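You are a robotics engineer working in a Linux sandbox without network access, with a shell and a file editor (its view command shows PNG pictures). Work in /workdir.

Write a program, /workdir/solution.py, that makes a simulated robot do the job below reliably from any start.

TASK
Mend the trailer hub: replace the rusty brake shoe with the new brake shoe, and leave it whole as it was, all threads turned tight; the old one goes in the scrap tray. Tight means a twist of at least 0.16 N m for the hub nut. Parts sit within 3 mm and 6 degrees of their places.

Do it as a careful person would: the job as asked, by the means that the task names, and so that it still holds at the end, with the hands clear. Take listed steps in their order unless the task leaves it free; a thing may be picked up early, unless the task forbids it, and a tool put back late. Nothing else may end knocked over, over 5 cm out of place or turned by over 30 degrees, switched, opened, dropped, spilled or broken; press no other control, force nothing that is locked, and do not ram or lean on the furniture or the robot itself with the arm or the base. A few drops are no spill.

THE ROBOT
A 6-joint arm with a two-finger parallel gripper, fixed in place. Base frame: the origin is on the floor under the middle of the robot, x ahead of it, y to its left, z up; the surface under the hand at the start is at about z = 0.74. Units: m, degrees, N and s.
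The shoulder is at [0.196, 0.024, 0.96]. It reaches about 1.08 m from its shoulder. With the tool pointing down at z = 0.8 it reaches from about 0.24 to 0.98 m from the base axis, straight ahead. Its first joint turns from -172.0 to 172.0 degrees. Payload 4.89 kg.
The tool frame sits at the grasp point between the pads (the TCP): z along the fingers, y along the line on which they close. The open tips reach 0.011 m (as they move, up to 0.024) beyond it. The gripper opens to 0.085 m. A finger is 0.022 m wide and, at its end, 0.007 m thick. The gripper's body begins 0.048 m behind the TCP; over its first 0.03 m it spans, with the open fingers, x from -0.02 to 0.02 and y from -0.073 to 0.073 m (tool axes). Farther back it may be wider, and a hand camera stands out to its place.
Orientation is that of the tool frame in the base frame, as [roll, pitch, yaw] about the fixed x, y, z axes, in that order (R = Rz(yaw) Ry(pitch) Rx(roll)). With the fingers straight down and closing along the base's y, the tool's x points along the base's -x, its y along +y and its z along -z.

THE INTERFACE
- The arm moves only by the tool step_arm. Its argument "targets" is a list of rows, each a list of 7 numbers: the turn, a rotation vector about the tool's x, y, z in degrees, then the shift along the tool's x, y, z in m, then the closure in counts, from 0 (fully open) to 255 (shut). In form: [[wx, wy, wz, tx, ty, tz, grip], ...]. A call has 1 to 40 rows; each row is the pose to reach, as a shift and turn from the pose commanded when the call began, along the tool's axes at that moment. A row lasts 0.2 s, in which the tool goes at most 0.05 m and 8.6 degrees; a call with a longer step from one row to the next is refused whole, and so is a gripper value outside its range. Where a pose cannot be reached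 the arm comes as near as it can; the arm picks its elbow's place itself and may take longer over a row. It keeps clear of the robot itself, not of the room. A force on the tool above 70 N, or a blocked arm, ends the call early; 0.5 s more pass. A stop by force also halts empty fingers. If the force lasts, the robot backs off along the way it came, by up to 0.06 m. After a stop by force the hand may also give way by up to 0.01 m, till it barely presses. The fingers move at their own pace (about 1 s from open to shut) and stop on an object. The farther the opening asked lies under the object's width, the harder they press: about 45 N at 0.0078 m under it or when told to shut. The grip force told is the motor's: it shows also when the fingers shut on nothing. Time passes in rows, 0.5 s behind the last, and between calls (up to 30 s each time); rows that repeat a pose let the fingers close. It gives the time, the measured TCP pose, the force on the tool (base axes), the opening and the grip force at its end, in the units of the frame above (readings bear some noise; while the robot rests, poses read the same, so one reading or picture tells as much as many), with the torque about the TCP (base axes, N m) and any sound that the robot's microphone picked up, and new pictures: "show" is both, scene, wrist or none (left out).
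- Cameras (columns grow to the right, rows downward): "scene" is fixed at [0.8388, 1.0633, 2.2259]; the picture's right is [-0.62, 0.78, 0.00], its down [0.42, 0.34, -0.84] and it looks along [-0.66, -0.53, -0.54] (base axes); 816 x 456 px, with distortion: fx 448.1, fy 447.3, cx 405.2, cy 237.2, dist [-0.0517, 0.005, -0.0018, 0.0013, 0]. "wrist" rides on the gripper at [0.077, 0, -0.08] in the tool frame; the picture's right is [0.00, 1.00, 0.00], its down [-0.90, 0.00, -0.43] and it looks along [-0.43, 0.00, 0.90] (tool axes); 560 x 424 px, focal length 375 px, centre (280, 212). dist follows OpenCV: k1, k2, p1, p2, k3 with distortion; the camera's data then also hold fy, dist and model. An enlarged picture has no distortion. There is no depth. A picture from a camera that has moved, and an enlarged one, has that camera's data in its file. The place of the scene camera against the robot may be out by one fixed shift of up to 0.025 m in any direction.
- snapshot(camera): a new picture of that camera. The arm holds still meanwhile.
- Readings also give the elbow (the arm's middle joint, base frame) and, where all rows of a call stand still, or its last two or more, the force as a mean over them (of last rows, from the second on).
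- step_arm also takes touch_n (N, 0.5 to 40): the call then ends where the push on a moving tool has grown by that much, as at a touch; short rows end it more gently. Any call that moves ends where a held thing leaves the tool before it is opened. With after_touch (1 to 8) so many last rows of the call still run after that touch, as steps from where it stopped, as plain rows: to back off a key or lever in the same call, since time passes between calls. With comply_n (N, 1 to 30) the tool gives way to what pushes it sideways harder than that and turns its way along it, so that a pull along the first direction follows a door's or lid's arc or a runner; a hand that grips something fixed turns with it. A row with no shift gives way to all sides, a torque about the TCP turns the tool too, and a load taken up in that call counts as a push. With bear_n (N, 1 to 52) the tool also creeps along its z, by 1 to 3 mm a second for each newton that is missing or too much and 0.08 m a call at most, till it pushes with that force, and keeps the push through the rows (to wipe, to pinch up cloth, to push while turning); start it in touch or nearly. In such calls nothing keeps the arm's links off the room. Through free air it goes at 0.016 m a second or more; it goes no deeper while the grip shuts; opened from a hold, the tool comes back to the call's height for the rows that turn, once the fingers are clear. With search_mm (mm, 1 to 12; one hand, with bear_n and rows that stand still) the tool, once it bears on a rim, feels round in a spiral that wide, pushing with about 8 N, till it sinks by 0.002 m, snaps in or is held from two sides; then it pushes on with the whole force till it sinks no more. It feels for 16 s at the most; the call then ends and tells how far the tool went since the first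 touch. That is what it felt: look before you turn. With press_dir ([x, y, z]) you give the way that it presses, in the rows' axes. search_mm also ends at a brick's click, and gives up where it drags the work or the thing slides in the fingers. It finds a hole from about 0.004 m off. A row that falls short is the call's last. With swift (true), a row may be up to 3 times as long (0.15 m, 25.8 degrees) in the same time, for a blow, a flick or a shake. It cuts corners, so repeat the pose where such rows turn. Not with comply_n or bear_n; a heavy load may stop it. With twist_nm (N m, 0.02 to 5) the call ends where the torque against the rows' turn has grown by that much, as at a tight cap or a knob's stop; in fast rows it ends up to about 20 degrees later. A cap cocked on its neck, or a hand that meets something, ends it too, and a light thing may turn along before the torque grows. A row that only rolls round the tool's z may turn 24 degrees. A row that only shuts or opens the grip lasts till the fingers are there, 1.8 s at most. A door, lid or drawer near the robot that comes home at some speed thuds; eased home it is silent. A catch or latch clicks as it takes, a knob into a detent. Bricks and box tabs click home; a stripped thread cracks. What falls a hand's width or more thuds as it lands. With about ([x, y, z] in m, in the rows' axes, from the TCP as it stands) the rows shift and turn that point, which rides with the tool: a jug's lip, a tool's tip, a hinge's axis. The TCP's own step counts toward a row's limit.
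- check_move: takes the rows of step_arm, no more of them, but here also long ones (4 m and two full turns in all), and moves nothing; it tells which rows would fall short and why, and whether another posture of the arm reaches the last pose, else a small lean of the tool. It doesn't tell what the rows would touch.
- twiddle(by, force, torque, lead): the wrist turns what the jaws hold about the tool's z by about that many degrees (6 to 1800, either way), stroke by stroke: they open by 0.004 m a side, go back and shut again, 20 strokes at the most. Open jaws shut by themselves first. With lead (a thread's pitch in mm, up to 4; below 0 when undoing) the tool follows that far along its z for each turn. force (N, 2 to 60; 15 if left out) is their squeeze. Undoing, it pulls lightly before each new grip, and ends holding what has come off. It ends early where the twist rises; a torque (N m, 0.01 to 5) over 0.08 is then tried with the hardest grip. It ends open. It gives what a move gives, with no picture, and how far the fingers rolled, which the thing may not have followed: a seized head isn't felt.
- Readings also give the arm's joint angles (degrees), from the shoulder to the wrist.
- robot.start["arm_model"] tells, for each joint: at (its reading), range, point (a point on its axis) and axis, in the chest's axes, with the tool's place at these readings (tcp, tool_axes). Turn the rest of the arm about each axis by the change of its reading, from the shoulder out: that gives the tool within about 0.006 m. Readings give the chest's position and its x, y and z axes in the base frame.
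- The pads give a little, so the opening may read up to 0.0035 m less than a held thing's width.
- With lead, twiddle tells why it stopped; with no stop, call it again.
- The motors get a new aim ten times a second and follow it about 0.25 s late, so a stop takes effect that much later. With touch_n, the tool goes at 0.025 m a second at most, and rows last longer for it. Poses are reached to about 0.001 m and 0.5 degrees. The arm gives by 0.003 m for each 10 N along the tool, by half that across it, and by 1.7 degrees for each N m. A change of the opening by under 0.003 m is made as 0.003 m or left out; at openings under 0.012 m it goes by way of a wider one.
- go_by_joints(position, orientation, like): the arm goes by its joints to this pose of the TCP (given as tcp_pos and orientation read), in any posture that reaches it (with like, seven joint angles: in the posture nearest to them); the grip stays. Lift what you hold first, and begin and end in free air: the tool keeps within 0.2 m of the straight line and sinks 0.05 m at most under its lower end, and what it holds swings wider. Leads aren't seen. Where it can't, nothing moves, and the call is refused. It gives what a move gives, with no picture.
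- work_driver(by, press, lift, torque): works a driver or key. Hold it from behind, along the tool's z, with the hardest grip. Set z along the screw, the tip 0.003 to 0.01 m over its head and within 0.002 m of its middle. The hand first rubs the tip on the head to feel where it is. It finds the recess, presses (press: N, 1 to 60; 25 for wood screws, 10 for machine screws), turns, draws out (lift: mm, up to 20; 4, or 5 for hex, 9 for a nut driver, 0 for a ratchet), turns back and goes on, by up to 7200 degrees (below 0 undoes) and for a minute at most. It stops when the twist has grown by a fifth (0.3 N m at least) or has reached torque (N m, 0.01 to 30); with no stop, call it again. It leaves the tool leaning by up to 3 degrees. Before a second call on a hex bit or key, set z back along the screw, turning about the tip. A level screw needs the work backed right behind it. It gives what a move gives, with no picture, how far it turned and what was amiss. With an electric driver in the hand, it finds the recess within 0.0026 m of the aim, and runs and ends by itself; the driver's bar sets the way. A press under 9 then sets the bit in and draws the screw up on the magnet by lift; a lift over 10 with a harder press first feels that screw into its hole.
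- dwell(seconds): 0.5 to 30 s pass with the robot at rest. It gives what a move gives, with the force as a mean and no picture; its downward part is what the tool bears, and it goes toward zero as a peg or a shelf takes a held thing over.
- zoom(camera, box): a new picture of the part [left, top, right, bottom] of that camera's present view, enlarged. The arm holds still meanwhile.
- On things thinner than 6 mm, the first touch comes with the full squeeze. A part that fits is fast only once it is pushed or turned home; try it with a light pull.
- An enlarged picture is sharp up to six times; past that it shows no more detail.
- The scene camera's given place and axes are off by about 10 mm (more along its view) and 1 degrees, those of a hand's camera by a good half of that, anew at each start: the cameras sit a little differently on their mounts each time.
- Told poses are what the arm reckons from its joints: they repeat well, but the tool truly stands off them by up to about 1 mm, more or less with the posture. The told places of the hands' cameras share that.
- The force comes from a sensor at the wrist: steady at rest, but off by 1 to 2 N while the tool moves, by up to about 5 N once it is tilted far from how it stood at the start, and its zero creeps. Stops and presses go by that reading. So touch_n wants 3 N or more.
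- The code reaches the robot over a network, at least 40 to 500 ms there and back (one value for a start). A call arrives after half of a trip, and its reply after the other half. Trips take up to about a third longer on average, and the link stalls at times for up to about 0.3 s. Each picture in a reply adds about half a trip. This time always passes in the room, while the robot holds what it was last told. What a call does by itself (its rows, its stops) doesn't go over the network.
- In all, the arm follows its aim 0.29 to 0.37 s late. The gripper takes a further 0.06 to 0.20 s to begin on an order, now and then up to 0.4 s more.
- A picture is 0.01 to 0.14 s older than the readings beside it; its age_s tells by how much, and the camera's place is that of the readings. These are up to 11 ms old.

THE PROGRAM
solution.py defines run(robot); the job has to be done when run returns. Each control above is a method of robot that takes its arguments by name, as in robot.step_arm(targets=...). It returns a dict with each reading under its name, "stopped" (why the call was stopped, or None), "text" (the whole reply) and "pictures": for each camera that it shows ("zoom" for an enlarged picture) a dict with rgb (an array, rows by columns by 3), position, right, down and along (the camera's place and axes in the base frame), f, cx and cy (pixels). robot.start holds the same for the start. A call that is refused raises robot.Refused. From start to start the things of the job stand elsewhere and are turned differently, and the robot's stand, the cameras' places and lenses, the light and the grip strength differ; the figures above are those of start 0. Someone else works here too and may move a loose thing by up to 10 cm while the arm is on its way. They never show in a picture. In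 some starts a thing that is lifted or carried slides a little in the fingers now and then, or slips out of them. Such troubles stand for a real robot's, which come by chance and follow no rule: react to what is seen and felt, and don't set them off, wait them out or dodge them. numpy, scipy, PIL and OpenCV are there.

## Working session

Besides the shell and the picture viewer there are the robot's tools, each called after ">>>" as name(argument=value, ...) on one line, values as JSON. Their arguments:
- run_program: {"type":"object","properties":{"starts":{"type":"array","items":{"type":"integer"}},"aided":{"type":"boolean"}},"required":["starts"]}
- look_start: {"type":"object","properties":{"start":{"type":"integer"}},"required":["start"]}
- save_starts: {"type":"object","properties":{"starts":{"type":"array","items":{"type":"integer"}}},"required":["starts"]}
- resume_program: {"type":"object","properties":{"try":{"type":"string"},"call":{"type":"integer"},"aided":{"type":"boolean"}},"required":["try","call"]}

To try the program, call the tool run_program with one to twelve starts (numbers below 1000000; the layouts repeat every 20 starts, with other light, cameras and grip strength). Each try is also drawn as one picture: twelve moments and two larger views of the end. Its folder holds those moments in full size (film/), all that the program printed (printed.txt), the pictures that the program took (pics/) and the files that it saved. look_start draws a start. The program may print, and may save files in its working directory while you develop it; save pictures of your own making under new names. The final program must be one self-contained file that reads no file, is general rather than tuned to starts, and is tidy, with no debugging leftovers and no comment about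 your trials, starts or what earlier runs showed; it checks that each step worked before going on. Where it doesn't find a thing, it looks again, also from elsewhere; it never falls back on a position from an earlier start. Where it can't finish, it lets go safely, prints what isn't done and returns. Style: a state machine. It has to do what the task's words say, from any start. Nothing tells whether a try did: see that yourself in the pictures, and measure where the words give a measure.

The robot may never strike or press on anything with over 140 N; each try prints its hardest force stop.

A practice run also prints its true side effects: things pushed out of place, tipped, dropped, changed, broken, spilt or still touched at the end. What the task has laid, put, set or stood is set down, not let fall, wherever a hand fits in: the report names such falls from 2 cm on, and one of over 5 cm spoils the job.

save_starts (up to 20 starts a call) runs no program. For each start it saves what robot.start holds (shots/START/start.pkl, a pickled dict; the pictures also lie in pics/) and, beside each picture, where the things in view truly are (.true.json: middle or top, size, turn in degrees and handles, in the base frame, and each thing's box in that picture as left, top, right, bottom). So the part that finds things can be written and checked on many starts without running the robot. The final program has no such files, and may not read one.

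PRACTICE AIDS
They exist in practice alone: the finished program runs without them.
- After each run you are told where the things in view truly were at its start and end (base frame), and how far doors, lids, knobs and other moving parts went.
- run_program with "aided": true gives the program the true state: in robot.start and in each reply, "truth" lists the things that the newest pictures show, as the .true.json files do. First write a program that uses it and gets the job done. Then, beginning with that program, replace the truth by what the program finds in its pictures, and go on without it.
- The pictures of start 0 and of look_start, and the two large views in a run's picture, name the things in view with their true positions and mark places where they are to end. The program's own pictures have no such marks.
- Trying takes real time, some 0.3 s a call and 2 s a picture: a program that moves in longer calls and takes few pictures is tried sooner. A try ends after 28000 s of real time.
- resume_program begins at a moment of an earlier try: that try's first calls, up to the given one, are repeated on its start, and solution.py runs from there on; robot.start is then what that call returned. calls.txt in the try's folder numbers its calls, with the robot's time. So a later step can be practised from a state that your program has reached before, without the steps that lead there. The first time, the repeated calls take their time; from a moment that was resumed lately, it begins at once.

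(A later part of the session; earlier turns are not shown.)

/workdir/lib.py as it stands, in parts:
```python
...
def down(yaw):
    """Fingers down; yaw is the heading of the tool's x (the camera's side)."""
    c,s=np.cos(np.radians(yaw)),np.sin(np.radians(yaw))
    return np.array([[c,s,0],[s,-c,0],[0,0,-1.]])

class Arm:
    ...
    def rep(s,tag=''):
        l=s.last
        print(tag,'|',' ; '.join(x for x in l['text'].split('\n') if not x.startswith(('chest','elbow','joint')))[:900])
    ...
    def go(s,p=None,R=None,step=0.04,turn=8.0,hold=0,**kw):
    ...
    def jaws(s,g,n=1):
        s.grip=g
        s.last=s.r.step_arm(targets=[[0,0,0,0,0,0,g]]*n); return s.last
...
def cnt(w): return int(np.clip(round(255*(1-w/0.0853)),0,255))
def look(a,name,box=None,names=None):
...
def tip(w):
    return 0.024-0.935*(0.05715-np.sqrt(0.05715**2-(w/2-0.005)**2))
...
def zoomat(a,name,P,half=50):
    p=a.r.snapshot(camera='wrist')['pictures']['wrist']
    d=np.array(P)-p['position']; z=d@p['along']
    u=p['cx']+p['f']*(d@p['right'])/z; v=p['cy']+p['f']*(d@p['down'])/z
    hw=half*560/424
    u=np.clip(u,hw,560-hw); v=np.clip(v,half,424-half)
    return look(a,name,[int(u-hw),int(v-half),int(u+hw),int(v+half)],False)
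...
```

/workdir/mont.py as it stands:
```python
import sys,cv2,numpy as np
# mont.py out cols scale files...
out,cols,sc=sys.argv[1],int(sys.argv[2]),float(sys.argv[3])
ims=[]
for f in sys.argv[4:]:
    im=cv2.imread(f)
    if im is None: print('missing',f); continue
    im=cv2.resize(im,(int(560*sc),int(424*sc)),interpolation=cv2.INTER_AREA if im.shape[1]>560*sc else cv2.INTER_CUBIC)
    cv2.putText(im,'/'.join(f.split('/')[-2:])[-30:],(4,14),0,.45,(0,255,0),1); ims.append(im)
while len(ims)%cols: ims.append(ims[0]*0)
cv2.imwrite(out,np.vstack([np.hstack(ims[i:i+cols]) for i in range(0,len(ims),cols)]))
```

View /workdir/m.png

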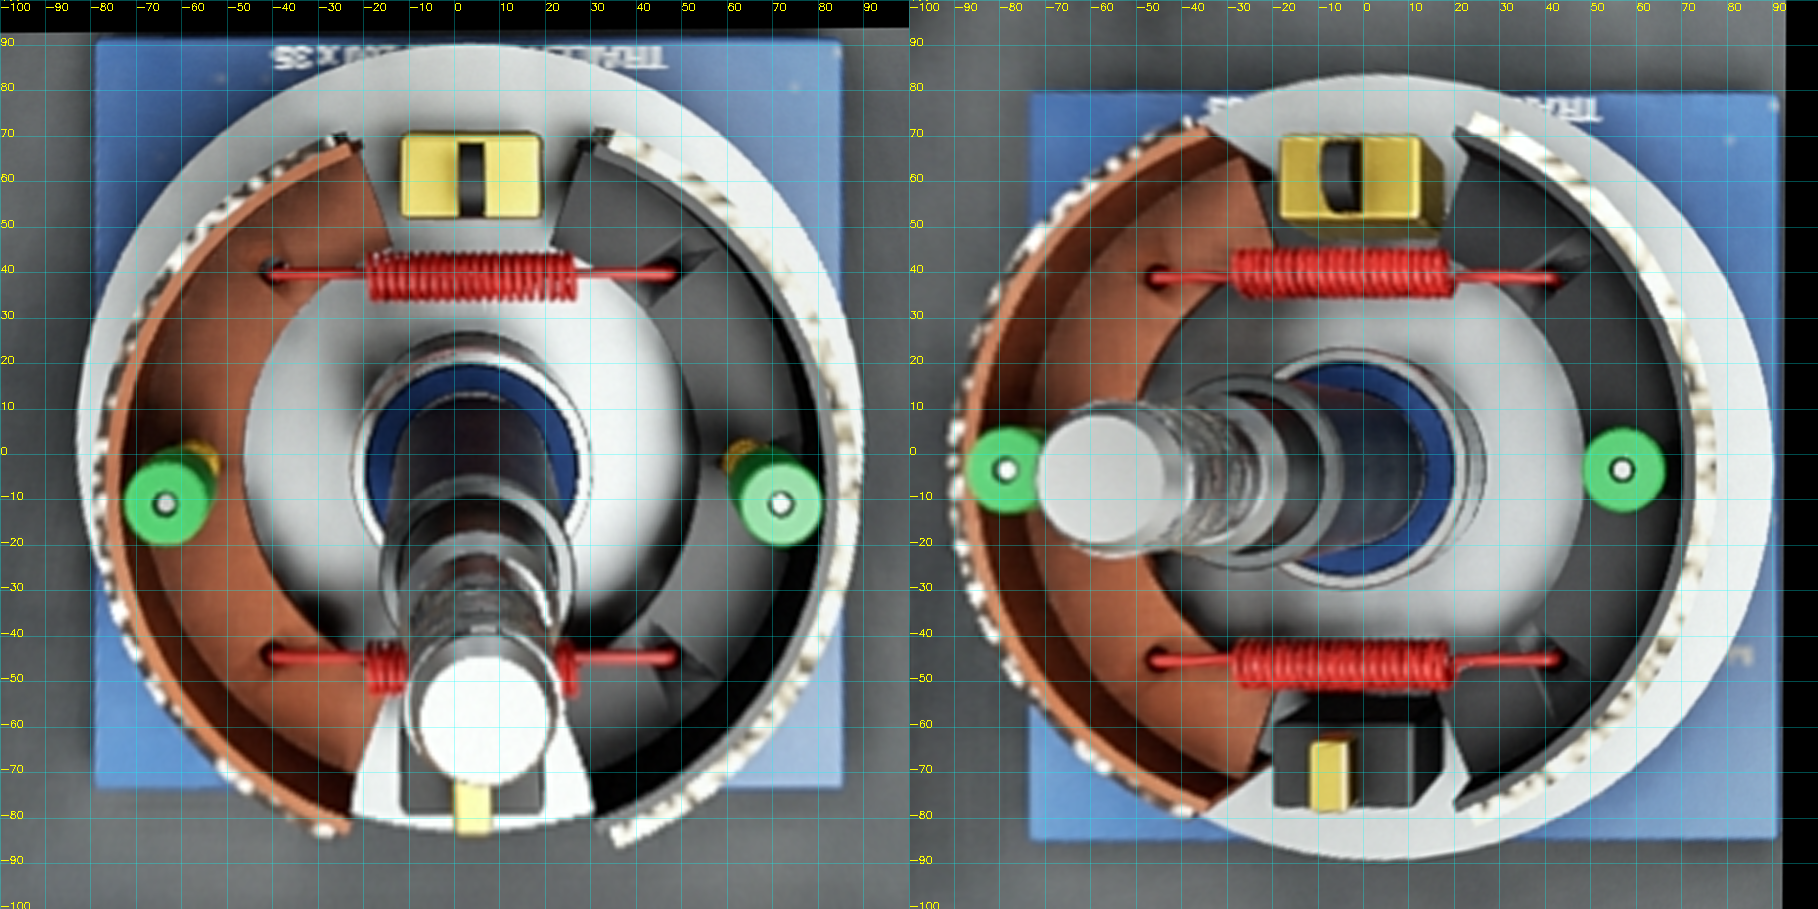

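```bash
cd /workdir; cat > e1.py <<'E'
def put(a,xy,z,open_w,zs=.90):
    a.go([*a.p[:2],zs])
    a.go([*xy,zs])
    a.go([*xy,z+.008]); a.rep('over')
    a.go([*xy,z-.008],touch_n=3)
    a.jaws(cnt(open_w)); a.go([*xy,zs])
def run(robot):
    a=Arm(robot); a.grip=255
    H=np.array([.27,-.67,0])
    P=H+[-.06,0,0]
    a.go([*P[:2],.9]); a.go([.2,-.61,.9])
    put(a,[.25,-.525],.745+.027,.03)
    a.go([.2,-.61,.9]);a.go([*P[:2],.9]); zoomat(a,'e0',P+[0,0,.8],40)
    a.jaws(cnt(.021))
    a.go(P+[.003,0,.84]); 
    a.go(P+[.003,0,.7975+tip(.013)],touch_n=5); a.rep()
    look(a,'e1',names=False)
    a.jaws(cnt(.010)); a.rep('grip')
    for k in range(3):
        a.go(a.p+[0,0,.0015],hold=2); a.rep('pull')
    a.go(a.p+[0,0,.03],step=.01)
    look(a,'e2',names=['steady'])
    a.go([*P[:2],.9]); a.go([.2,-.61,.9])
    put(a,[.30,-.525],.745+.028,.03)
    look(a,'e3',names=['steady'])
    a.go([.30,-.56,.95],down(90))
    a.go(H+[0,0,.95]); look(a,'e4',names=False)
E
cat lib.py e1.py > solution.py
```

```text
(no output)
```

>>> resume_program(try="runs/012_start0", call=130, aided=true)

```text
start 0: the program ran to its end; ended at 332 s after 34 calls; force stops 0; side effects: none; picture: runs/013_start0/film.png
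truly, at the start (base frame, m): brake shoe middle [0.447, -0.616, 0.761], turned 171.0 degrees; brake drum middle [0.27, -0.67, 0.815], turned -180.0 degrees; dust cap middle [0.27, -0.67, 0.87], turned -180.0 degrees; shoe scrap top [0.605, -0.595, 0.749], turned 180.0 degrees; stub axle stand middle [0.27, -0.67, 0.816], turned 180.0 degrees; brake pan middle [0.27, -0.65, 0.746], turned 180.0 degrees
truly, at the end (base frame, m): brake shoe middle [0.318, -0.67, 0.791], turned 0.0 degrees; steady spring middle [0.33, -0.67, 0.799], turned -180.0 degrees; return spring middle [0.27, -0.629, 0.794], turned -180.0 degrees; brake shoe middle [0.447, -0.616, 0.761], turned 171.0 degrees; steady spring middle [0.298, -0.526, 0.751], turned -180.0 degrees; return spring middle [0.27, -0.711, 0.794], turned -180.0 degrees; large bearing middle [0.27, -0.67, 0.79], turned -180.0 degrees; spacer tube middle [0.27, -0.67, 0.823], turned -180.0 degrees; brake drum middle [0.05, -0.721, 0.783], turned 180.0 degrees; small bearing middle [0.563, -0.764, 0.752], turned 179.0 degrees; thrust washer middle [0.451, -0.759, 0.748], turned -180.0 degrees; steady cap middle [0.33, -0.67, 0.812], turned -180.0 degrees; hub nut middle [0.2, -0.526, 0.753], turned 180.0 degrees; dust cap middle [0.1, -0.54, 0.769], turned -180.0 degrees; rusty brake shoe middle [0.222, -0.67, 0.791], turned -180.0 degrees; shoe scrap top [0.605, -0.595, 0.749], turned -180.0 degrees
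5] ; orientation: [-179.9, -0.2, -179.6] ; force: [0.4, 0.4, -0.4] ; wrist_torque: [-0.07, 0.06, 0.03] ; grip_width: 0.0208 ; gripper_force: 0.0
grip | t: 310.8 ; tcp_pos: [0.2122, -0.6699, 0.8216] ; orientation: [-179.9, -0.2, -179.6] ; force: [0.4, 0.3, -0.3] ; mean force: [0.48, 0.47, -0.2] ; wrist_torque: [-0.06, 0.05, 0.02] ; grip_width: 0.0124 ; gripper_force: 17.1
pull | t: 312.1 ; tcp_pos: [0.2123, -0.6699, 0.8228] ; orientation: [-179.9, -0.2, -179.6] ; force: [-0.3, -0.3, -0.7] ; mean force: [-0.06, -0.03, -0.65] ; wrist_torque: [0.02, -0.05, 0.02] ; grip_width: 0.0124 ; gripper_force: 16.9
pull | t: 313.5 ; tcp_pos: [0.2123, -0.6699, 0.8243] ; orientation: [-179.9, -0.2, -179.6] ; force: [0.0, 0.1, -1.2] ; mean force: [-0.1, -0.17, -1.08] ; wrist_torque: [-0.04, -0.01, 0.02] ; grip_width: 0.0124 ; gripper_force: 17.2
pull | t: 314.8 ; tcp_pos: [0.2123, -0.6699, 0.8255] ; orientation: [-179.9, -0.2, -179.6] ; force: [0.1, 0.3, -1.2] ; mean force: [0.12, 0.26, -1.23] ; wrist_torque: [-0.05, 0.01, 0.02] ; grip_width: 0.0124 ; gripper_force: 17.1
   T {'name': 'steady spring', 'centre': [0.21, -0.67, 0.834], 'size': [0.013, 0.013, 0.013], 'yaw': -180.0, 'tilt': 0, 'foot_top_z': [0.827, 0.84]}
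   T {'name': 'steady cap', 'centre': [0.251, -0.525, 0.75], 'size': [0.016, 0.016, 0.01], 'yaw': 180.0, 'tilt': 0, 'foot_top_z': [0.745, 0.755]}
over | t: 322.9 ; tcp_pos: [0.3002, -0.5257, 0.781] ; orientation: [-180.0, -0.2, -179.6] ; force: [0.5, 0.2, -0.9] ; wrist_torque: [-0.04, 0.08, 0.02] ; grip_width: 0.0124 ; gripper_force: 17.4
STOP | t: 324.3 ; tcp_pos: [0.3002, -0.5252, 0.7729] ; orientation: [-179.9, -0.2, -179.6] ; force: [0.8, 0.5, -0.7] ; wrist_torque: [-0.08, 0.1, 0.02] ; grip_width: 0.0124 ; gripper_force: 17.2 ; stopped in row 1: the force on the tool changed by as much as was asked; the commanded pose now lies on the row's line, as far along as the tool got
   T {'name': 'steady spring', 'centre': [0.33, -0.67, 0.799], 'size': [0.013, 0.013, 0.013], 'yaw': -180.0, 'tilt': 0, 'foot_top_z': [0.793, 0.806]}
   T {'name': 'steady spring', 'centre': [0.298, -0.526, 0.751], 'size': [0.013, 0.013, 0.013], 'yaw': -180.0, 'tilt': 0, 'foot_top_z': [0.745, 0.758]}
   T {'name': 'steady cap', 'centre': [0.33, -0.67, 0.812], 'size': [0.016, 0.016, 0.01], 'yaw': -180.0, 'tilt': 0, 'foot_top_z': [0.807, 0.817]}
   T {'name': 'steady cap', 'centre': [0.251, -0.525, 0.75], 'size': [0.016, 0.016, 0.01], 'yaw': 180.0, 'tilt': 0, 'foot_top_z': [0.745, 0.755]}
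```

```bash
cd /workdir/runs/013_start0; cut -c1-280 printed.txt; python3 ../../mont.py ../../m.png 3 1 e?.png; tail -1 calls.txt
```

```text
over | t: 298.5 ; tcp_pos: [0.2509, -0.5248, 0.7799] ; orientation: [-179.9, -0.2, -179.6] ; force: [0.3, 0.1, 0.0] ; wrist_torque: [-0.02, 0.04, 0.0] ; grip_width: 0.0159 ; gripper_force: 44.4
STOP | t: 299.8 ; tcp_pos: [0.2506, -0.525, 0.7722] ; orientation: [-179.9, -0.2, -179.6] ; force: [0.6, 0.1, 0.2] ; wrist_torque: [-0.04, 0.06, 0.01] ; grip_width: 0.0159 ; gripper_force: 44.3 ; stopped in row 1: the force on the tool changed by as much as was asked; the command
 | t: 309.3 ; tcp_pos: [0.2122, -0.6699, 0.8215] ; orientation: [-179.9, -0.2, -179.6] ; force: [0.4, 0.4, -0.4] ; wrist_torque: [-0.07, 0.06, 0.03] ; grip_width: 0.0208 ; gripper_force: 0.0
grip | t: 310.8 ; tcp_pos: [0.2122, -0.6699, 0.8216] ; orientation: [-179.9, -0.2, -179.6] ; force: [0.4, 0.3, -0.3] ; mean force: [0.48, 0.47, -0.2] ; wrist_torque: [-0.06, 0.05, 0.02] ; grip_width: 0.0124 ; gripper_force: 17.1
pull | t: 312.1 ; tcp_pos: [0.2123, -0.6699, 0.8228] ; orientation: [-179.9, -0.2, -179.6] ; force: [-0.3, -0.3, -0.7] ; mean force: [-0.06, -0.03, -0.65] ; wrist_torque: [0.02, -0.05, 0.02] ; grip_width: 0.0124 ; gripper_force: 16.9
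pull | t: 313.5 ; tcp_pos: [0.2123, -0.6699, 0.8243] ; orientation: [-179.9, -0.2, -179.6] ; force: [0.0, 0.1, -1.2] ; mean force: [-0.1, -0.17, -1.08] ; wrist_torque: [-0.04, -0.01, 0.02] ; grip_width: 0.0124 ; gripper_force: 17.2
pull | t: 314.8 ; tcp_pos: [0.2123, -0.6699, 0.8255] ; orientation: [-179.9, -0.2, -179.6] ; force: [0.1, 0.3, -1.2] ; mean force: [0.12, 0.26, -1.23] ; wrist_torque: [-0.05, 0.01, 0.02] ; grip_width: 0.0124 ; gripper_force: 17.1
   T {'name': 'steady spring', 'centre': [0.21, -0.67, 0.834], 'size': [0.013, 0.013, 0.013], 'yaw': -180.0, 'tilt': 0, 'foot_top_z': [0.827, 0.84]}
   T {'name': 'steady cap', 'centre': [0.251, -0.525, 0.75], 'size': [0.016, 0.016, 0.01], 'yaw': 180.0, 'tilt': 0, 'foot_top_z': [0.745, 0.755]}
over | t: 322.9 ; tcp_pos: [0.3002, -0.5257, 0.781] ; orientation: [-180.0, -0.2, -179.6] ; force: [0.5, 0.2, -0.9] ; wrist_torque: [-0.04, 0.08, 0.02] ; grip_width: 0.0124 ; gripper_force: 17.4
STOP | t: 324.3 ; tcp_pos: [0.3002, -0.5252, 0.7729] ; orientation: [-179.9, -0.2, -179.6] ; force: [0.8, 0.5, -0.7] ; wrist_torque: [-0.08, 0.1, 0.02] ; grip_width: 0.0124 ; gripper_force: 17.2 ; stopped in row 1: the force on the tool changed by as much as was asked; the comman
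   T {'name': 'steady spring', 'centre': [0.33, -0.67, 0.799], 'size': [0.013, 0.013, 0.013], 'yaw': -180.0, 'tilt': 0, 'foot_top_z': [0.793, 0.806]}
   T {'name': 'steady spring', 'centre': [0.298, -0.526, 0.751], 'size': [0.013, 0.013, 0.013], 'yaw': -180.0, 'tilt': 0, 'foot_top_z': [0.745, 0.758]}
   T {'name': 'steady cap', 'centre': [0.33, -0.67, 0.812], 'size': [0.016, 0.016, 0.01], 'yaw': -180.0, 'tilt': 0, 'foot_top_z': [0.807, 0.817]}
   T {'name': 'steady cap', 'centre': [0.251, -0.525, 0.75], 'size': [0.016, 0.016, 0.01], 'yaw': 180.0, 'tilt': 0, 'foot_top_z': [0.745, 0.755]}
164 331.9 s snapshot
```

View /workdir/m.png

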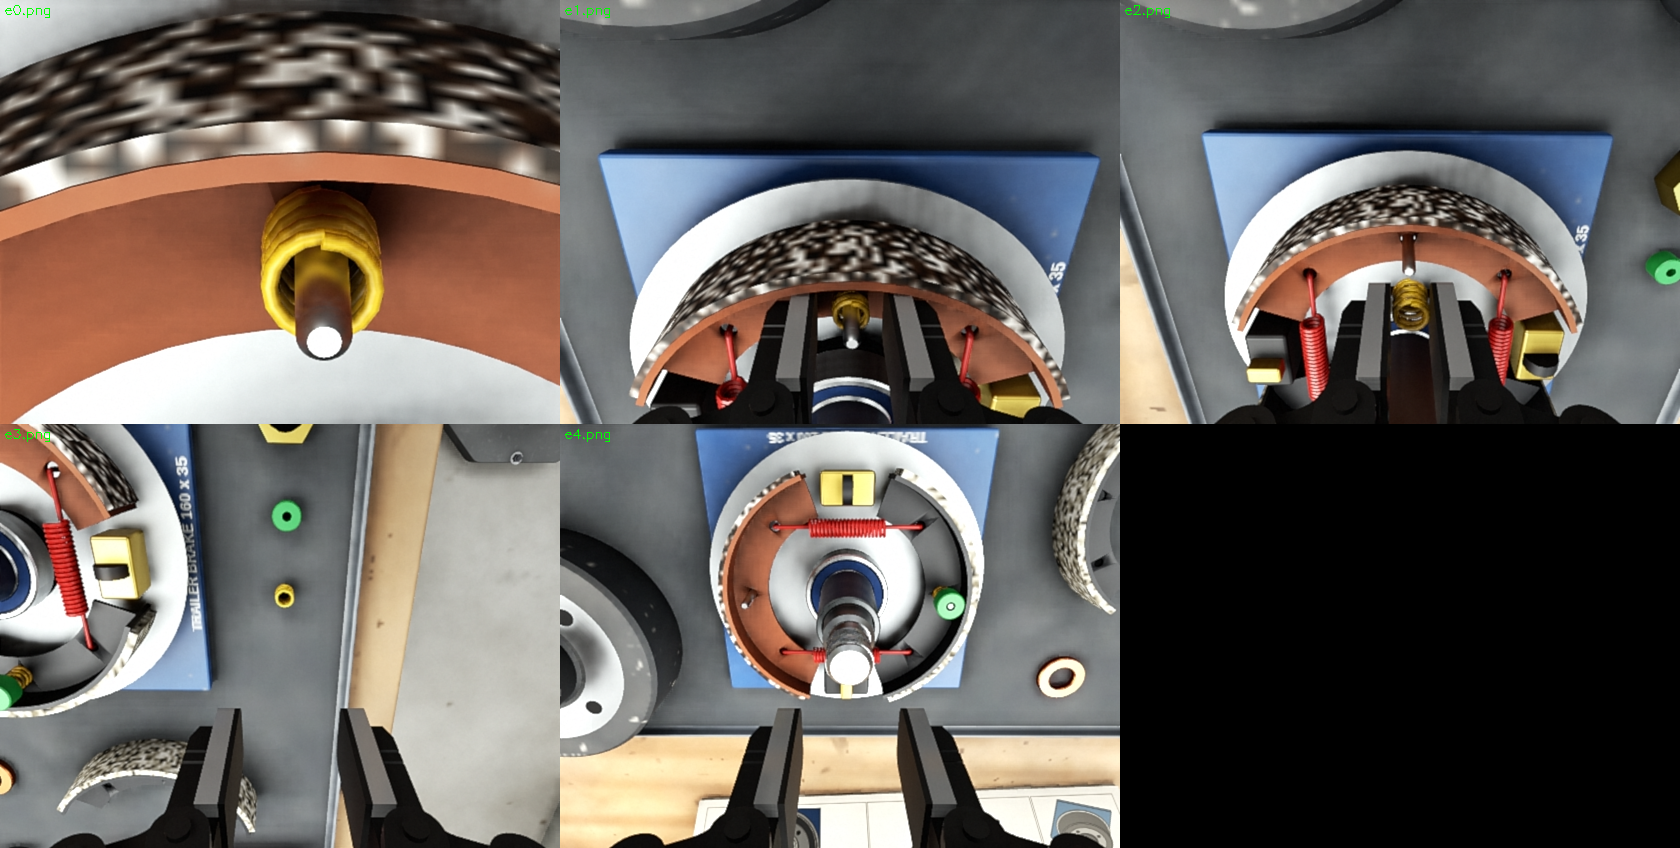

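```bash
cd /workdir; cat > e1.py <<'E'
def run(robot):
    a=Arm(robot); a.grip=cnt(.03)
    H=np.array([.27,-.67,0])
    S=H+[0,.041,.7985]
    a.go(H+[0,.06,.95],down(180))
    a.jaws(cnt(.015))
    for th in (24,18,12,0):
        R=Rot.from_euler('x',-th,degrees=True).as_matrix()@down(180)
        z=R[:,2]
        T=S-z*(tip(.012)-.002)
        a.go(T-z*.12,R)
        a.go(T-z*.10); a.go(T,step=.01,touch_n=3); a.rep(f'th{th}'); print('   left',(T-a.p)@z)
        look(a,f'f{th}',names=['return'])
        a.go(T-z*.12)
    a.go(H+[0,.06,.95],down(180))
E
cat lib.py e1.py > solution.py
```

```text
(no output)
```

>>> resume_program(try="runs/013_start0", call=164, aided=true)

```text
start 0: the program ran to its end; ended at 369 s after 23 calls; force stops 0; side effects: none; picture: runs/014_start0/film.png
truly, at the start (base frame, m): brake shoe middle [0.447, -0.616, 0.761], turned 171.0 degrees; brake drum middle [0.27, -0.67, 0.815], turned -180.0 degrees; dust cap middle [0.27, -0.67, 0.87], turned -180.0 degrees; shoe scrap top [0.605, -0.595, 0.749], turned 180.0 degrees; stub axle stand middle [0.27, -0.67, 0.816], turned 180.0 degrees; brake pan middle [0.27, -0.65, 0.746], turned 180.0 degrees
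truly, at the end (base frame, m): brake shoe middle [0.318, -0.67, 0.791], turned 0.0 degrees; steady spring middle [0.33, -0.67, 0.799], turned -180.0 degrees; return spring middle [0.27, -0.629, 0.794], turned -180.0 degrees; brake shoe middle [0.447, -0.616, 0.761], turned 171.0 degrees; steady spring middle [0.298, -0.526, 0.751], turned -180.0 degrees; return spring middle [0.27, -0.711, 0.794], turned -180.0 degrees; large bearing middle [0.27, -0.67, 0.79], turned -180.0 degrees; spacer tube middle [0.27, -0.67, 0.823], turned -180.0 degrees; brake drum middle [0.05, -0.721, 0.783], turned 180.0 degrees; small bearing middle [0.563, -0.764, 0.752], turned 179.0 degrees; thrust washer middle [0.451, -0.759, 0.748], turned -180.0 degrees; steady cap middle [0.33, -0.67, 0.812], turned -180.0 degrees; steady cap middle [0.251, -0.525, 0.75], turned 180.0 degrees; hub nut middle [0.2, -0.526, 0.753], turned 180.0 degrees; dust cap middle [0.1, -0.54, 0.769], turned -180.0 degrees; rusty brake shoe middle [0.222, -0.67, 0.791], turned -180.0 degrees
force on the tool changed by as much as was asked; the commanded pose now lies on the row's line, as far along as the tool got
   left 0.012440311369176418
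   T {'name': 'return spring', 'centre': [0.27, -0.629, 0.794], 'size': [0.089, 0.011, 0.021], 'yaw': -180.0, 'tilt': 0, 'foot_top_z': [0.783, 0.804]}
   T {'name': 'return spring', 'centre': [0.27, -0.711, 0.794], 'size': [0.089, 0.011, 0.021], 'yaw': -180.0, 'tilt': 0, 'foot_top_z': [0.783, 0.804]}
STOP | t: 360.2 ; tcp_pos: [0.2708, -0.6205, 0.8351] ; orientation: [-167.8, 0.1, -180.0] ; force: [-0.5, 1.5, -0.2] ; wrist_torque: [-0.02, -0.07, 0.01] ; grip_width: 0.0149 ; gripper_force: 0.0 ; stopped in row 10: the force on the tool changed by as much as was asked; the commanded pose now lies on the row's line, as far along as the tool got
th12 | t: 360.2 ; tcp_pos: [0.2708, -0.6205, 0.8351] ; orientation: [-167.8, 0.1, -180.0] ; force: [-0.5, 1.5, -0.2] ; wrist_torque: [-0.02, -0.07, 0.01] ; grip_width: 0.0149 ; gripper_force: 0.0 ; stopped in row 10: the force on the tool changed by as much as was asked; the commanded pose now lies on the row's line, as far along as the tool got
   left 0.015575632412517812
   T {'name': 'return spring', 'centre': [0.27, -0.629, 0.794], 'size': [0.089, 0.011, 0.021], 'yaw': -180.0, 'tilt': 0, 'foot_top_z': [0.783, 0.804]}
   T {'name': 'return spring', 'centre': [0.27, -0.711, 0.794], 'size': [0.089, 0.011, 0.021], 'yaw': -180.0, 'tilt': 0, 'foot_top_z': [0.783, 0.804]}
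STOP | t: 367.1 ; tcp_pos: [0.2698, -0.6297, 0.8688] ; orientation: [179.9, -0.4, -179.9] ; force: [0.8, 0.0, -0.1] ; wrist_torque: [0.0, 0.09, 0.02] ; grip_width: 0.0151 ; gripper_force: 0.0 ; stopped in row 7: the force on the tool changed by as much as was asked; the commanded pose now lies on the row's line, as far along as the tool got
th0 | t: 367.1 ; tcp_pos: [0.2698, -0.6297, 0.8688] ; orientation: [179.9, -0.4, -179.9] ; force: [0.8, 0.0, -0.1] ; wrist_torque: [0.0, 0.09, 0.02] ; grip_width: 0.0151 ; gripper_force: 0.0 ; stopped in row 7: the force on the tool changed by as much as was asked; the commanded pose now lies on the row's line, as far along as the tool got
   left 0.04830818085370958
   T {'name': 'return spring', 'centre': [0.27, -0.629, 0.794], 'size': [0.089, 0.011, 0.021], 'yaw': -180.0, 'tilt': 0, 'foot_top_z': [0.783, 0.804]}
   T {'name': 'return spring', 'centre': [0.27, -0.711, 0.794], 'size': [0.089, 0.011, 0.021], 'yaw': -180.0, 'tilt': 0, 'foot_top_z': [0.783, 0.804]}
```

```bash
cd /workdir/runs/014_start0; cut -c1-280 printed.txt; python3 ../../mont.py ../../m.png 2 1.5 f[0-9]*.png; tail -1 calls.txt
```

```text
STOP | t: 344.3 ; tcp_pos: [0.2702, -0.6162, 0.831] ; orientation: [-156.0, -0.1, 180.0] ; force: [0.3, -1.9, 0.4] ; wrist_torque: [0.01, 0.02, -0.02] ; grip_width: 0.0149 ; gripper_force: 0.0 ; stopped in row 10: the force on the tool changed by as much as was asked; the command
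th24 | t: 344.3 ; tcp_pos: [0.2702, -0.6162, 0.831] ; orientation: [-156.0, -0.1, 180.0] ; force: [0.3, -1.9, 0.4] ; wrist_torque: [0.01, 0.02, -0.02] ; grip_width: 0.0149 ; gripper_force: 0.0 ; stopped in row 10: the force on the tool changed by as much as was asked; the command
   left 0.01290463725846433
   T {'name': 'return spring', 'centre': [0.27, -0.629, 0.794], 'size': [0.089, 0.011, 0.021], 'yaw': -180.0, 'tilt': 0, 'foot_top_z': [0.783, 0.804]}
   T {'name': 'return spring', 'centre': [0.27, -0.711, 0.794], 'size': [0.089, 0.011, 0.021], 'yaw': -180.0, 'tilt': 0, 'foot_top_z': [0.783, 0.804]}
STOP | t: 352.4 ; tcp_pos: [0.2693, -0.6176, 0.831] ; orientation: [-161.7, 0.2, -179.9] ; force: [0.4, -0.9, 1.0] ; wrist_torque: [-0.06, -0.02, -0.01] ; grip_width: 0.0149 ; gripper_force: 0.2 ; stopped in row 10: the force on the tool changed by as much as was asked; the comma
th18 | t: 352.4 ; tcp_pos: [0.2693, -0.6176, 0.831] ; orientation: [-161.7, 0.2, -179.9] ; force: [0.4, -0.9, 1.0] ; wrist_torque: [-0.06, -0.02, -0.01] ; grip_width: 0.0149 ; gripper_force: 0.2 ; stopped in row 10: the force on the tool changed by as much as was asked; the comma
   left 0.012440311369176418
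   T {'name': 'return spring', 'centre': [0.27, -0.629, 0.794], 'size': [0.089, 0.011, 0.021], 'yaw': -180.0, 'tilt': 0, 'foot_top_z': [0.783, 0.804]}
   T {'name': 'return spring', 'centre': [0.27, -0.711, 0.794], 'size': [0.089, 0.011, 0.021], 'yaw': -180.0, 'tilt': 0, 'foot_top_z': [0.783, 0.804]}
STOP | t: 360.2 ; tcp_pos: [0.2708, -0.6205, 0.8351] ; orientation: [-167.8, 0.1, -180.0] ; force: [-0.5, 1.5, -0.2] ; wrist_torque: [-0.02, -0.07, 0.01] ; grip_width: 0.0149 ; gripper_force: 0.0 ; stopped in row 10: the force on the tool changed by as much as was asked; the comm
th12 | t: 360.2 ; tcp_pos: [0.2708, -0.6205, 0.8351] ; orientation: [-167.8, 0.1, -180.0] ; force: [-0.5, 1.5, -0.2] ; wrist_torque: [-0.02, -0.07, 0.01] ; grip_width: 0.0149 ; gripper_force: 0.0 ; stopped in row 10: the force on the tool changed by as much as was asked; the comm
   left 0.015575632412517812
   T {'name': 'return spring', 'centre': [0.27, -0.629, 0.794], 'size': [0.089, 0.011, 0.021], 'yaw': -180.0, 'tilt': 0, 'foot_top_z': [0.783, 0.804]}
   T {'name': 'return spring', 'centre': [0.27, -0.711, 0.794], 'size': [0.089, 0.011, 0.021], 'yaw': -180.0, 'tilt': 0, 'foot_top_z': [0.783, 0.804]}
STOP | t: 367.1 ; tcp_pos: [0.2698, -0.6297, 0.8688] ; orientation: [179.9, -0.4, -179.9] ; force: [0.8, 0.0, -0.1] ; wrist_torque: [0.0, 0.09, 0.02] ; grip_width: 0.0151 ; gripper_force: 0.0 ; stopped in row 7: the force on the tool changed by as much as was asked; the commanded
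th0 | t: 367.1 ; tcp_pos: [0.2698, -0.6297, 0.8688] ; orientation: [179.9, -0.4, -179.9] ; force: [0.8, 0.0, -0.1] ; wrist_torque: [0.0, 0.09, 0.02] ; grip_width: 0.0151 ; gripper_force: 0.0 ; stopped in row 7: the force on the tool changed by as much as was asked; the commanded 
   left 0.04830818085370958
   T {'name': 'return spring', 'centre': [0.27, -0.629, 0.794], 'size': [0.089, 0.011, 0.021], 'yaw': -180.0, 'tilt': 0, 'foot_top_z': [0.783, 0.804]}
   T {'name': 'return spring', 'centre': [0.27, -0.711, 0.794], 'size': [0.089, 0.011, 0.021], 'yaw': -180.0, 'tilt': 0, 'foot_top_z': [0.783, 0.804]}
187 369.3 s step_arm
```

View /workdir/m.png

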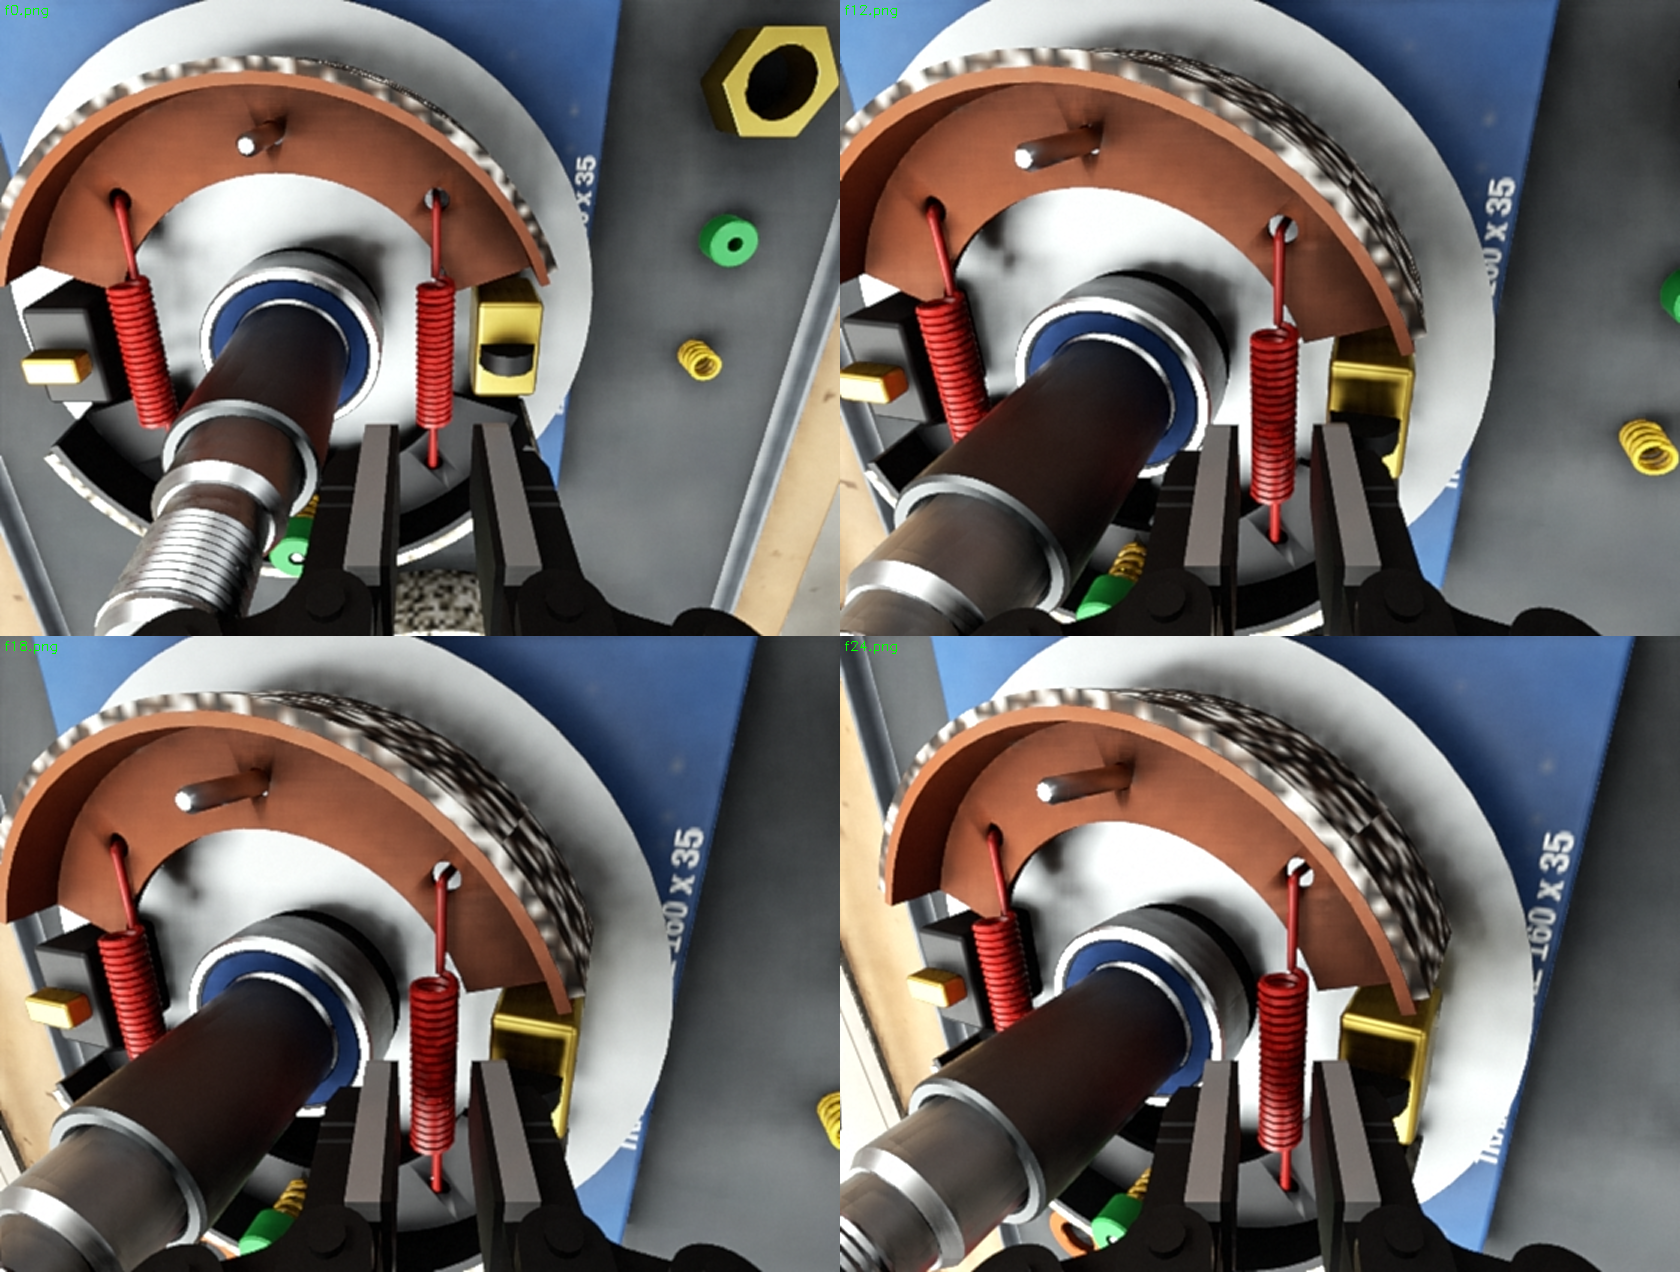

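```bash
cd /workdir; cat > e1.py <<'E'
def run(robot):
    a=Arm(robot); a.grip=cnt(.03)
    H=np.array([.27,-.67,0])
    a.go(H+[0,.06,.95],down(180))
    a.jaws(cnt(.010))
    S=H+[-.0355,.041,.7945]
    T=S+[0,0,.024]
    a.go(T+[0,0,.12]); a.go(T+[0,0,.09]); a.go(T,step=.01,touch_n=3); a.rep('down'); print('   left',(a.p-T))
    look(a,'g0',names=['return'])
    a.jaws(255); a.rep('grip')
    for k in range(8):
        a.go(a.p+[0,0,.0015],hold=2); a.rep('pull')
        if k in (2,5): look(a,f'g1{k}',names=['return'])
    a.go(a.p+[0,0,.02],step=.005)
    look(a,'g2',names=['return'])
E
cat lib.py e1.py > solution.py
```

```text
(no output)
```

>>> resume_program(try="runs/013_start0", call=164, aided=true)

```text
start 0: the program ran to its end; ended at 358 s after 19 calls; force stops 0; side effects: none; picture: runs/015_start0/film.png
truly, at the start (base frame, m): brake shoe middle [0.447, -0.616, 0.761], turned 171.0 degrees; brake drum middle [0.27, -0.67, 0.815], turned -180.0 degrees; dust cap middle [0.27, -0.67, 0.87], turned -180.0 degrees; shoe scrap top [0.605, -0.595, 0.749], turned 180.0 degrees; stub axle stand middle [0.27, -0.67, 0.816], turned 180.0 degrees; brake pan middle [0.27, -0.65, 0.746], turned 180.0 degrees
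truly, at the end (base frame, m): brake shoe middle [0.318, -0.67, 0.791], turned 0.0 degrees; return spring middle [0.27, -0.63, 0.794], turned -179.0 degrees; brake shoe middle [0.447, -0.616, 0.761], turned 171.0 degrees; steady spring middle [0.298, -0.526, 0.751], turned -180.0 degrees; return spring middle [0.27, -0.711, 0.794], turned -180.0 degrees; large bearing middle [0.27, -0.67, 0.79], turned -180.0 degrees; spacer tube middle [0.27, -0.67, 0.823], turned -180.0 degrees; brake drum middle [0.05, -0.721, 0.783], turned 180.0 degrees; small bearing middle [0.563, -0.764, 0.752], turned 179.0 degrees; thrust washer middle [0.451, -0.759, 0.748], turned -180.0 degrees; steady cap middle [0.251, -0.525, 0.75], turned 180.0 degrees; hub nut middle [0.2, -0.526, 0.753], turned 180.0 degrees; dust cap middle [0.1, -0.54, 0.769], turned -180.0 degrees; rusty brake shoe middle [0.222, -0.67, 0.791], turned -180.0 degrees; shoe scrap top [0.605, -0.595, 0.749], turned -180.0 degrees; stub axle stand middle [0.27, -0.67, 0.816], turned -180.0 degrees
easured one
pull | t: 347.4 ; tcp_pos: [0.2349, -0.63, 0.8212] ; orientation: [-179.8, 0.2, -179.9] ; force: [-0.4, 0.4, -0.4] ; mean force: [-0.27, 0.28, -0.25] ; wrist_torque: [-0.06, -0.06, 0.01] ; grip_width: 0.0 ; gripper_force: 35.0
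pull | t: 348.8 ; tcp_pos: [0.2348, -0.6299, 0.8235] ; orientation: [-179.8, 0.2, -179.9] ; force: [0.0, 0.5, -0.4] ; mean force: [-0.17, 0.47, -0.44] ; wrist_torque: [-0.08, 0.0, 0.02] ; grip_width: 0.0 ; gripper_force: 34.3
   T {'name': 'return spring', 'centre': [0.27, -0.63, 0.794], 'size': [0.089, 0.011, 0.021], 'yaw': -179.0, 'tilt': 0, 'foot_top_z': [0.783, 0.804]}
   T {'name': 'return spring', 'centre': [0.27, -0.711, 0.794], 'size': [0.089, 0.011, 0.021], 'yaw': -180.0, 'tilt': 0, 'foot_top_z': [0.783, 0.804]}
pull | t: 350.3 ; tcp_pos: [0.2349, -0.6298, 0.8243] ; orientation: [-179.8, 0.2, -179.9] ; force: [0.1, -0.3, -0.7] ; mean force: [0.16, -0.15, -0.57] ; wrist_torque: [0.03, 0.02, 0.01] ; grip_width: 0.0 ; gripper_force: 34.7
pull | t: 351.6 ; tcp_pos: [0.2348, -0.6299, 0.8262] ; orientation: [-179.8, 0.2, -179.9] ; force: [0.4, -0.6, -0.2] ; mean force: [0.36, -0.64, -0.04] ; wrist_torque: [0.07, 0.06, 0.02] ; grip_width: 0.0 ; gripper_force: 34.9
pull | t: 353.0 ; tcp_pos: [0.2348, -0.6299, 0.8272] ; orientation: [-179.8, 0.2, -179.9] ; force: [0.6, -1.0, -0.5] ; mean force: [0.51, -0.97, -0.53] ; wrist_torque: [0.13, 0.08, 0.01] ; grip_width: 0.0 ; gripper_force: 35.2
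   T {'name': 'return spring', 'centre': [0.27, -0.63, 0.794], 'size': [0.089, 0.011, 0.021], 'yaw': -179.0, 'tilt': 0, 'foot_top_z': [0.783, 0.804]}
   T {'name': 'return spring', 'centre': [0.27, -0.711, 0.794], 'size': [0.089, 0.011, 0.021], 'yaw': -180.0, 'tilt': 0, 'foot_top_z': [0.783, 0.804]}
pull | t: 354.5 ; tcp_pos: [0.2347, -0.6298, 0.8294] ; orientation: [-179.8, 0.2, -179.9] ; force: [0.1, 0.5, -0.9] ; mean force: [0.16, 0.33, -0.82] ; wrist_torque: [-0.08, 0.01, 0.01] ; grip_width: 0.0 ; gripper_force: 34.6
pull | t: 355.8 ; tcp_pos: [0.2346, -0.6299, 0.8304] ; orientation: [-179.8, 0.2, -179.9] ; force: [0.4, 0.2, -1.0] ; mean force: [0.35, 0.32, -0.9] ; wrist_torque: [-0.04, 0.05, 0.01] ; grip_width: 0.0 ; gripper_force: 35.1
   T {'name': 'return spring', 'centre': [0.27, -0.63, 0.794], 'size': [0.089, 0.011, 0.021], 'yaw': -179.0, 'tilt': 0, 'foot_top_z': [0.783, 0.804]}
   T {'name': 'return spring', 'centre': [0.27, -0.711, 0.794], 'size': [0.089, 0.011, 0.021], 'yaw': -180.0, 'tilt': 0, 'foot_top_z': [0.783, 0.804]}
```

```bash
cd /workdir/runs/015_start0; cut -c1-280 printed.txt; python3 ../../mont.py ../../m.png 2 1.2 g[0-9]*.png; tail -1 calls.txt
```

```text
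down | t: 343.8 ; tcp_pos: [0.2347, -0.63, 0.8182] ; orientation: [-179.8, 0.2, -179.9] ; force: [0.1, -0.4, -0.6] ; wrist_torque: [0.04, 0.02, 0.02] ; grip_width: 0.01 ; gripper_force: 0.0
   left [0. 0. 0.]
   T {'name': 'return spring', 'centre': [0.27, -0.629, 0.794], 'size': [0.089, 0.011, 0.021], 'yaw': -180.0, 'tilt': 0, 'foot_top_z': [0.783, 0.804]}
   T {'name': 'return spring', 'centre': [0.27, -0.711, 0.794], 'size': [0.089, 0.011, 0.021], 'yaw': -180.0, 'tilt': 0, 'foot_top_z': [0.783, 0.804]}
grip | t: 345.1 ; tcp_pos: [0.2347, -0.6299, 0.8193] ; orientation: [-179.8, 0.1, -179.9] ; force: [0.6, -0.3, 1.5] ; mean force: [0.38, -0.22, 0.68] ; wrist_torque: [0.03, 0.08, 0.02] ; grip_width: 0.0 ; gripper_force: 35.0
STOP | t: 346.1 ; tcp_pos: [0.2348, -0.63, 0.82] ; orientation: [-179.9, 0.2, -179.9] ; force: [0.3, -0.7, -0.8] ; mean force: [0.43, -0.38, -0.69] ; wrist_torque: [0.08, 0.04, 0.02] ; grip_width: 0.0 ; gripper_force: 34.7 ; stopped in row 3: the held thing left the tool; the com
pull | t: 346.1 ; tcp_pos: [0.2348, -0.63, 0.82] ; orientation: [-179.9, 0.2, -179.9] ; force: [0.3, -0.7, -0.8] ; mean force: [0.43, -0.38, -0.69] ; wrist_torque: [0.08, 0.04, 0.02] ; grip_width: 0.0 ; gripper_force: 34.7 ; stopped in row 3: the held thing left the tool; the com
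pull | t: 347.4 ; tcp_pos: [0.2349, -0.63, 0.8212] ; orientation: [-179.8, 0.2, -179.9] ; force: [-0.4, 0.4, -0.4] ; mean force: [-0.27, 0.28, -0.25] ; wrist_torque: [-0.06, -0.06, 0.01] ; grip_width: 0.0 ; gripper_force: 35.0
pull | t: 348.8 ; tcp_pos: [0.2348, -0.6299, 0.8235] ; orientation: [-179.8, 0.2, -179.9] ; force: [0.0, 0.5, -0.4] ; mean force: [-0.17, 0.47, -0.44] ; wrist_torque: [-0.08, 0.0, 0.02] ; grip_width: 0.0 ; gripper_force: 34.3
   T {'name': 'return spring', 'centre': [0.27, -0.63, 0.794], 'size': [0.089, 0.011, 0.021], 'yaw': -179.0, 'tilt': 0, 'foot_top_z': [0.783, 0.804]}
   T {'name': 'return spring', 'centre': [0.27, -0.711, 0.794], 'size': [0.089, 0.011, 0.021], 'yaw': -180.0, 'tilt': 0, 'foot_top_z': [0.783, 0.804]}
pull | t: 350.3 ; tcp_pos: [0.2349, -0.6298, 0.8243] ; orientation: [-179.8, 0.2, -179.9] ; force: [0.1, -0.3, -0.7] ; mean force: [0.16, -0.15, -0.57] ; wrist_torque: [0.03, 0.02, 0.01] ; grip_width: 0.0 ; gripper_force: 34.7
pull | t: 351.6 ; tcp_pos: [0.2348, -0.6299, 0.8262] ; orientation: [-179.8, 0.2, -179.9] ; force: [0.4, -0.6, -0.2] ; mean force: [0.36, -0.64, -0.04] ; wrist_torque: [0.07, 0.06, 0.02] ; grip_width: 0.0 ; gripper_force: 34.9
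pull | t: 353.0 ; tcp_pos: [0.2348, -0.6299, 0.8272] ; orientation: [-179.8, 0.2, -179.9] ; force: [0.6, -1.0, -0.5] ; mean force: [0.51, -0.97, -0.53] ; wrist_torque: [0.13, 0.08, 0.01] ; grip_width: 0.0 ; gripper_force: 35.2
   T {'name': 'return spring', 'centre': [0.27, -0.63, 0.794], 'size': [0.089, 0.011, 0.021], 'yaw': -179.0, 'tilt': 0, 'foot_top_z': [0.783, 0.804]}
   T {'name': 'return spring', 'centre': [0.27, -0.711, 0.794], 'size': [0.089, 0.011, 0.021], 'yaw': -180.0, 'tilt': 0, 'foot_top_z': [0.783, 0.804]}
pull | t: 354.5 ; tcp_pos: [0.2347, -0.6298, 0.8294] ; orientation: [-179.8, 0.2, -179.9] ; force: [0.1, 0.5, -0.9] ; mean force: [0.16, 0.33, -0.82] ; wrist_torque: [-0.08, 0.01, 0.01] ; grip_width: 0.0 ; gripper_force: 34.6
pull | t: 355.8 ; tcp_pos: [0.2346, -0.6299, 0.8304] ; orientation: [-179.8, 0.2, -179.9] ; force: [0.4, 0.2, -1.0] ; mean force: [0.35, 0.32, -0.9] ; wrist_torque: [-0.04, 0.05, 0.01] ; grip_width: 0.0 ; gripper_force: 35.1
   T {'name': 'return spring', 'centre': [0.27, -0.63, 0.794], 'size': [0.089, 0.011, 0.021], 'yaw': -179.0, 'tilt': 0, 'foot_top_z': [0.783, 0.804]}
   T {'name': 'return spring', 'centre': [0.27, -0.711, 0.794], 'size': [0.089, 0.011, 0.021], 'yaw': -180.0, 'tilt': 0, 'foot_top_z': [0.783, 0.804]}
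183 357.7 s snapshot
```

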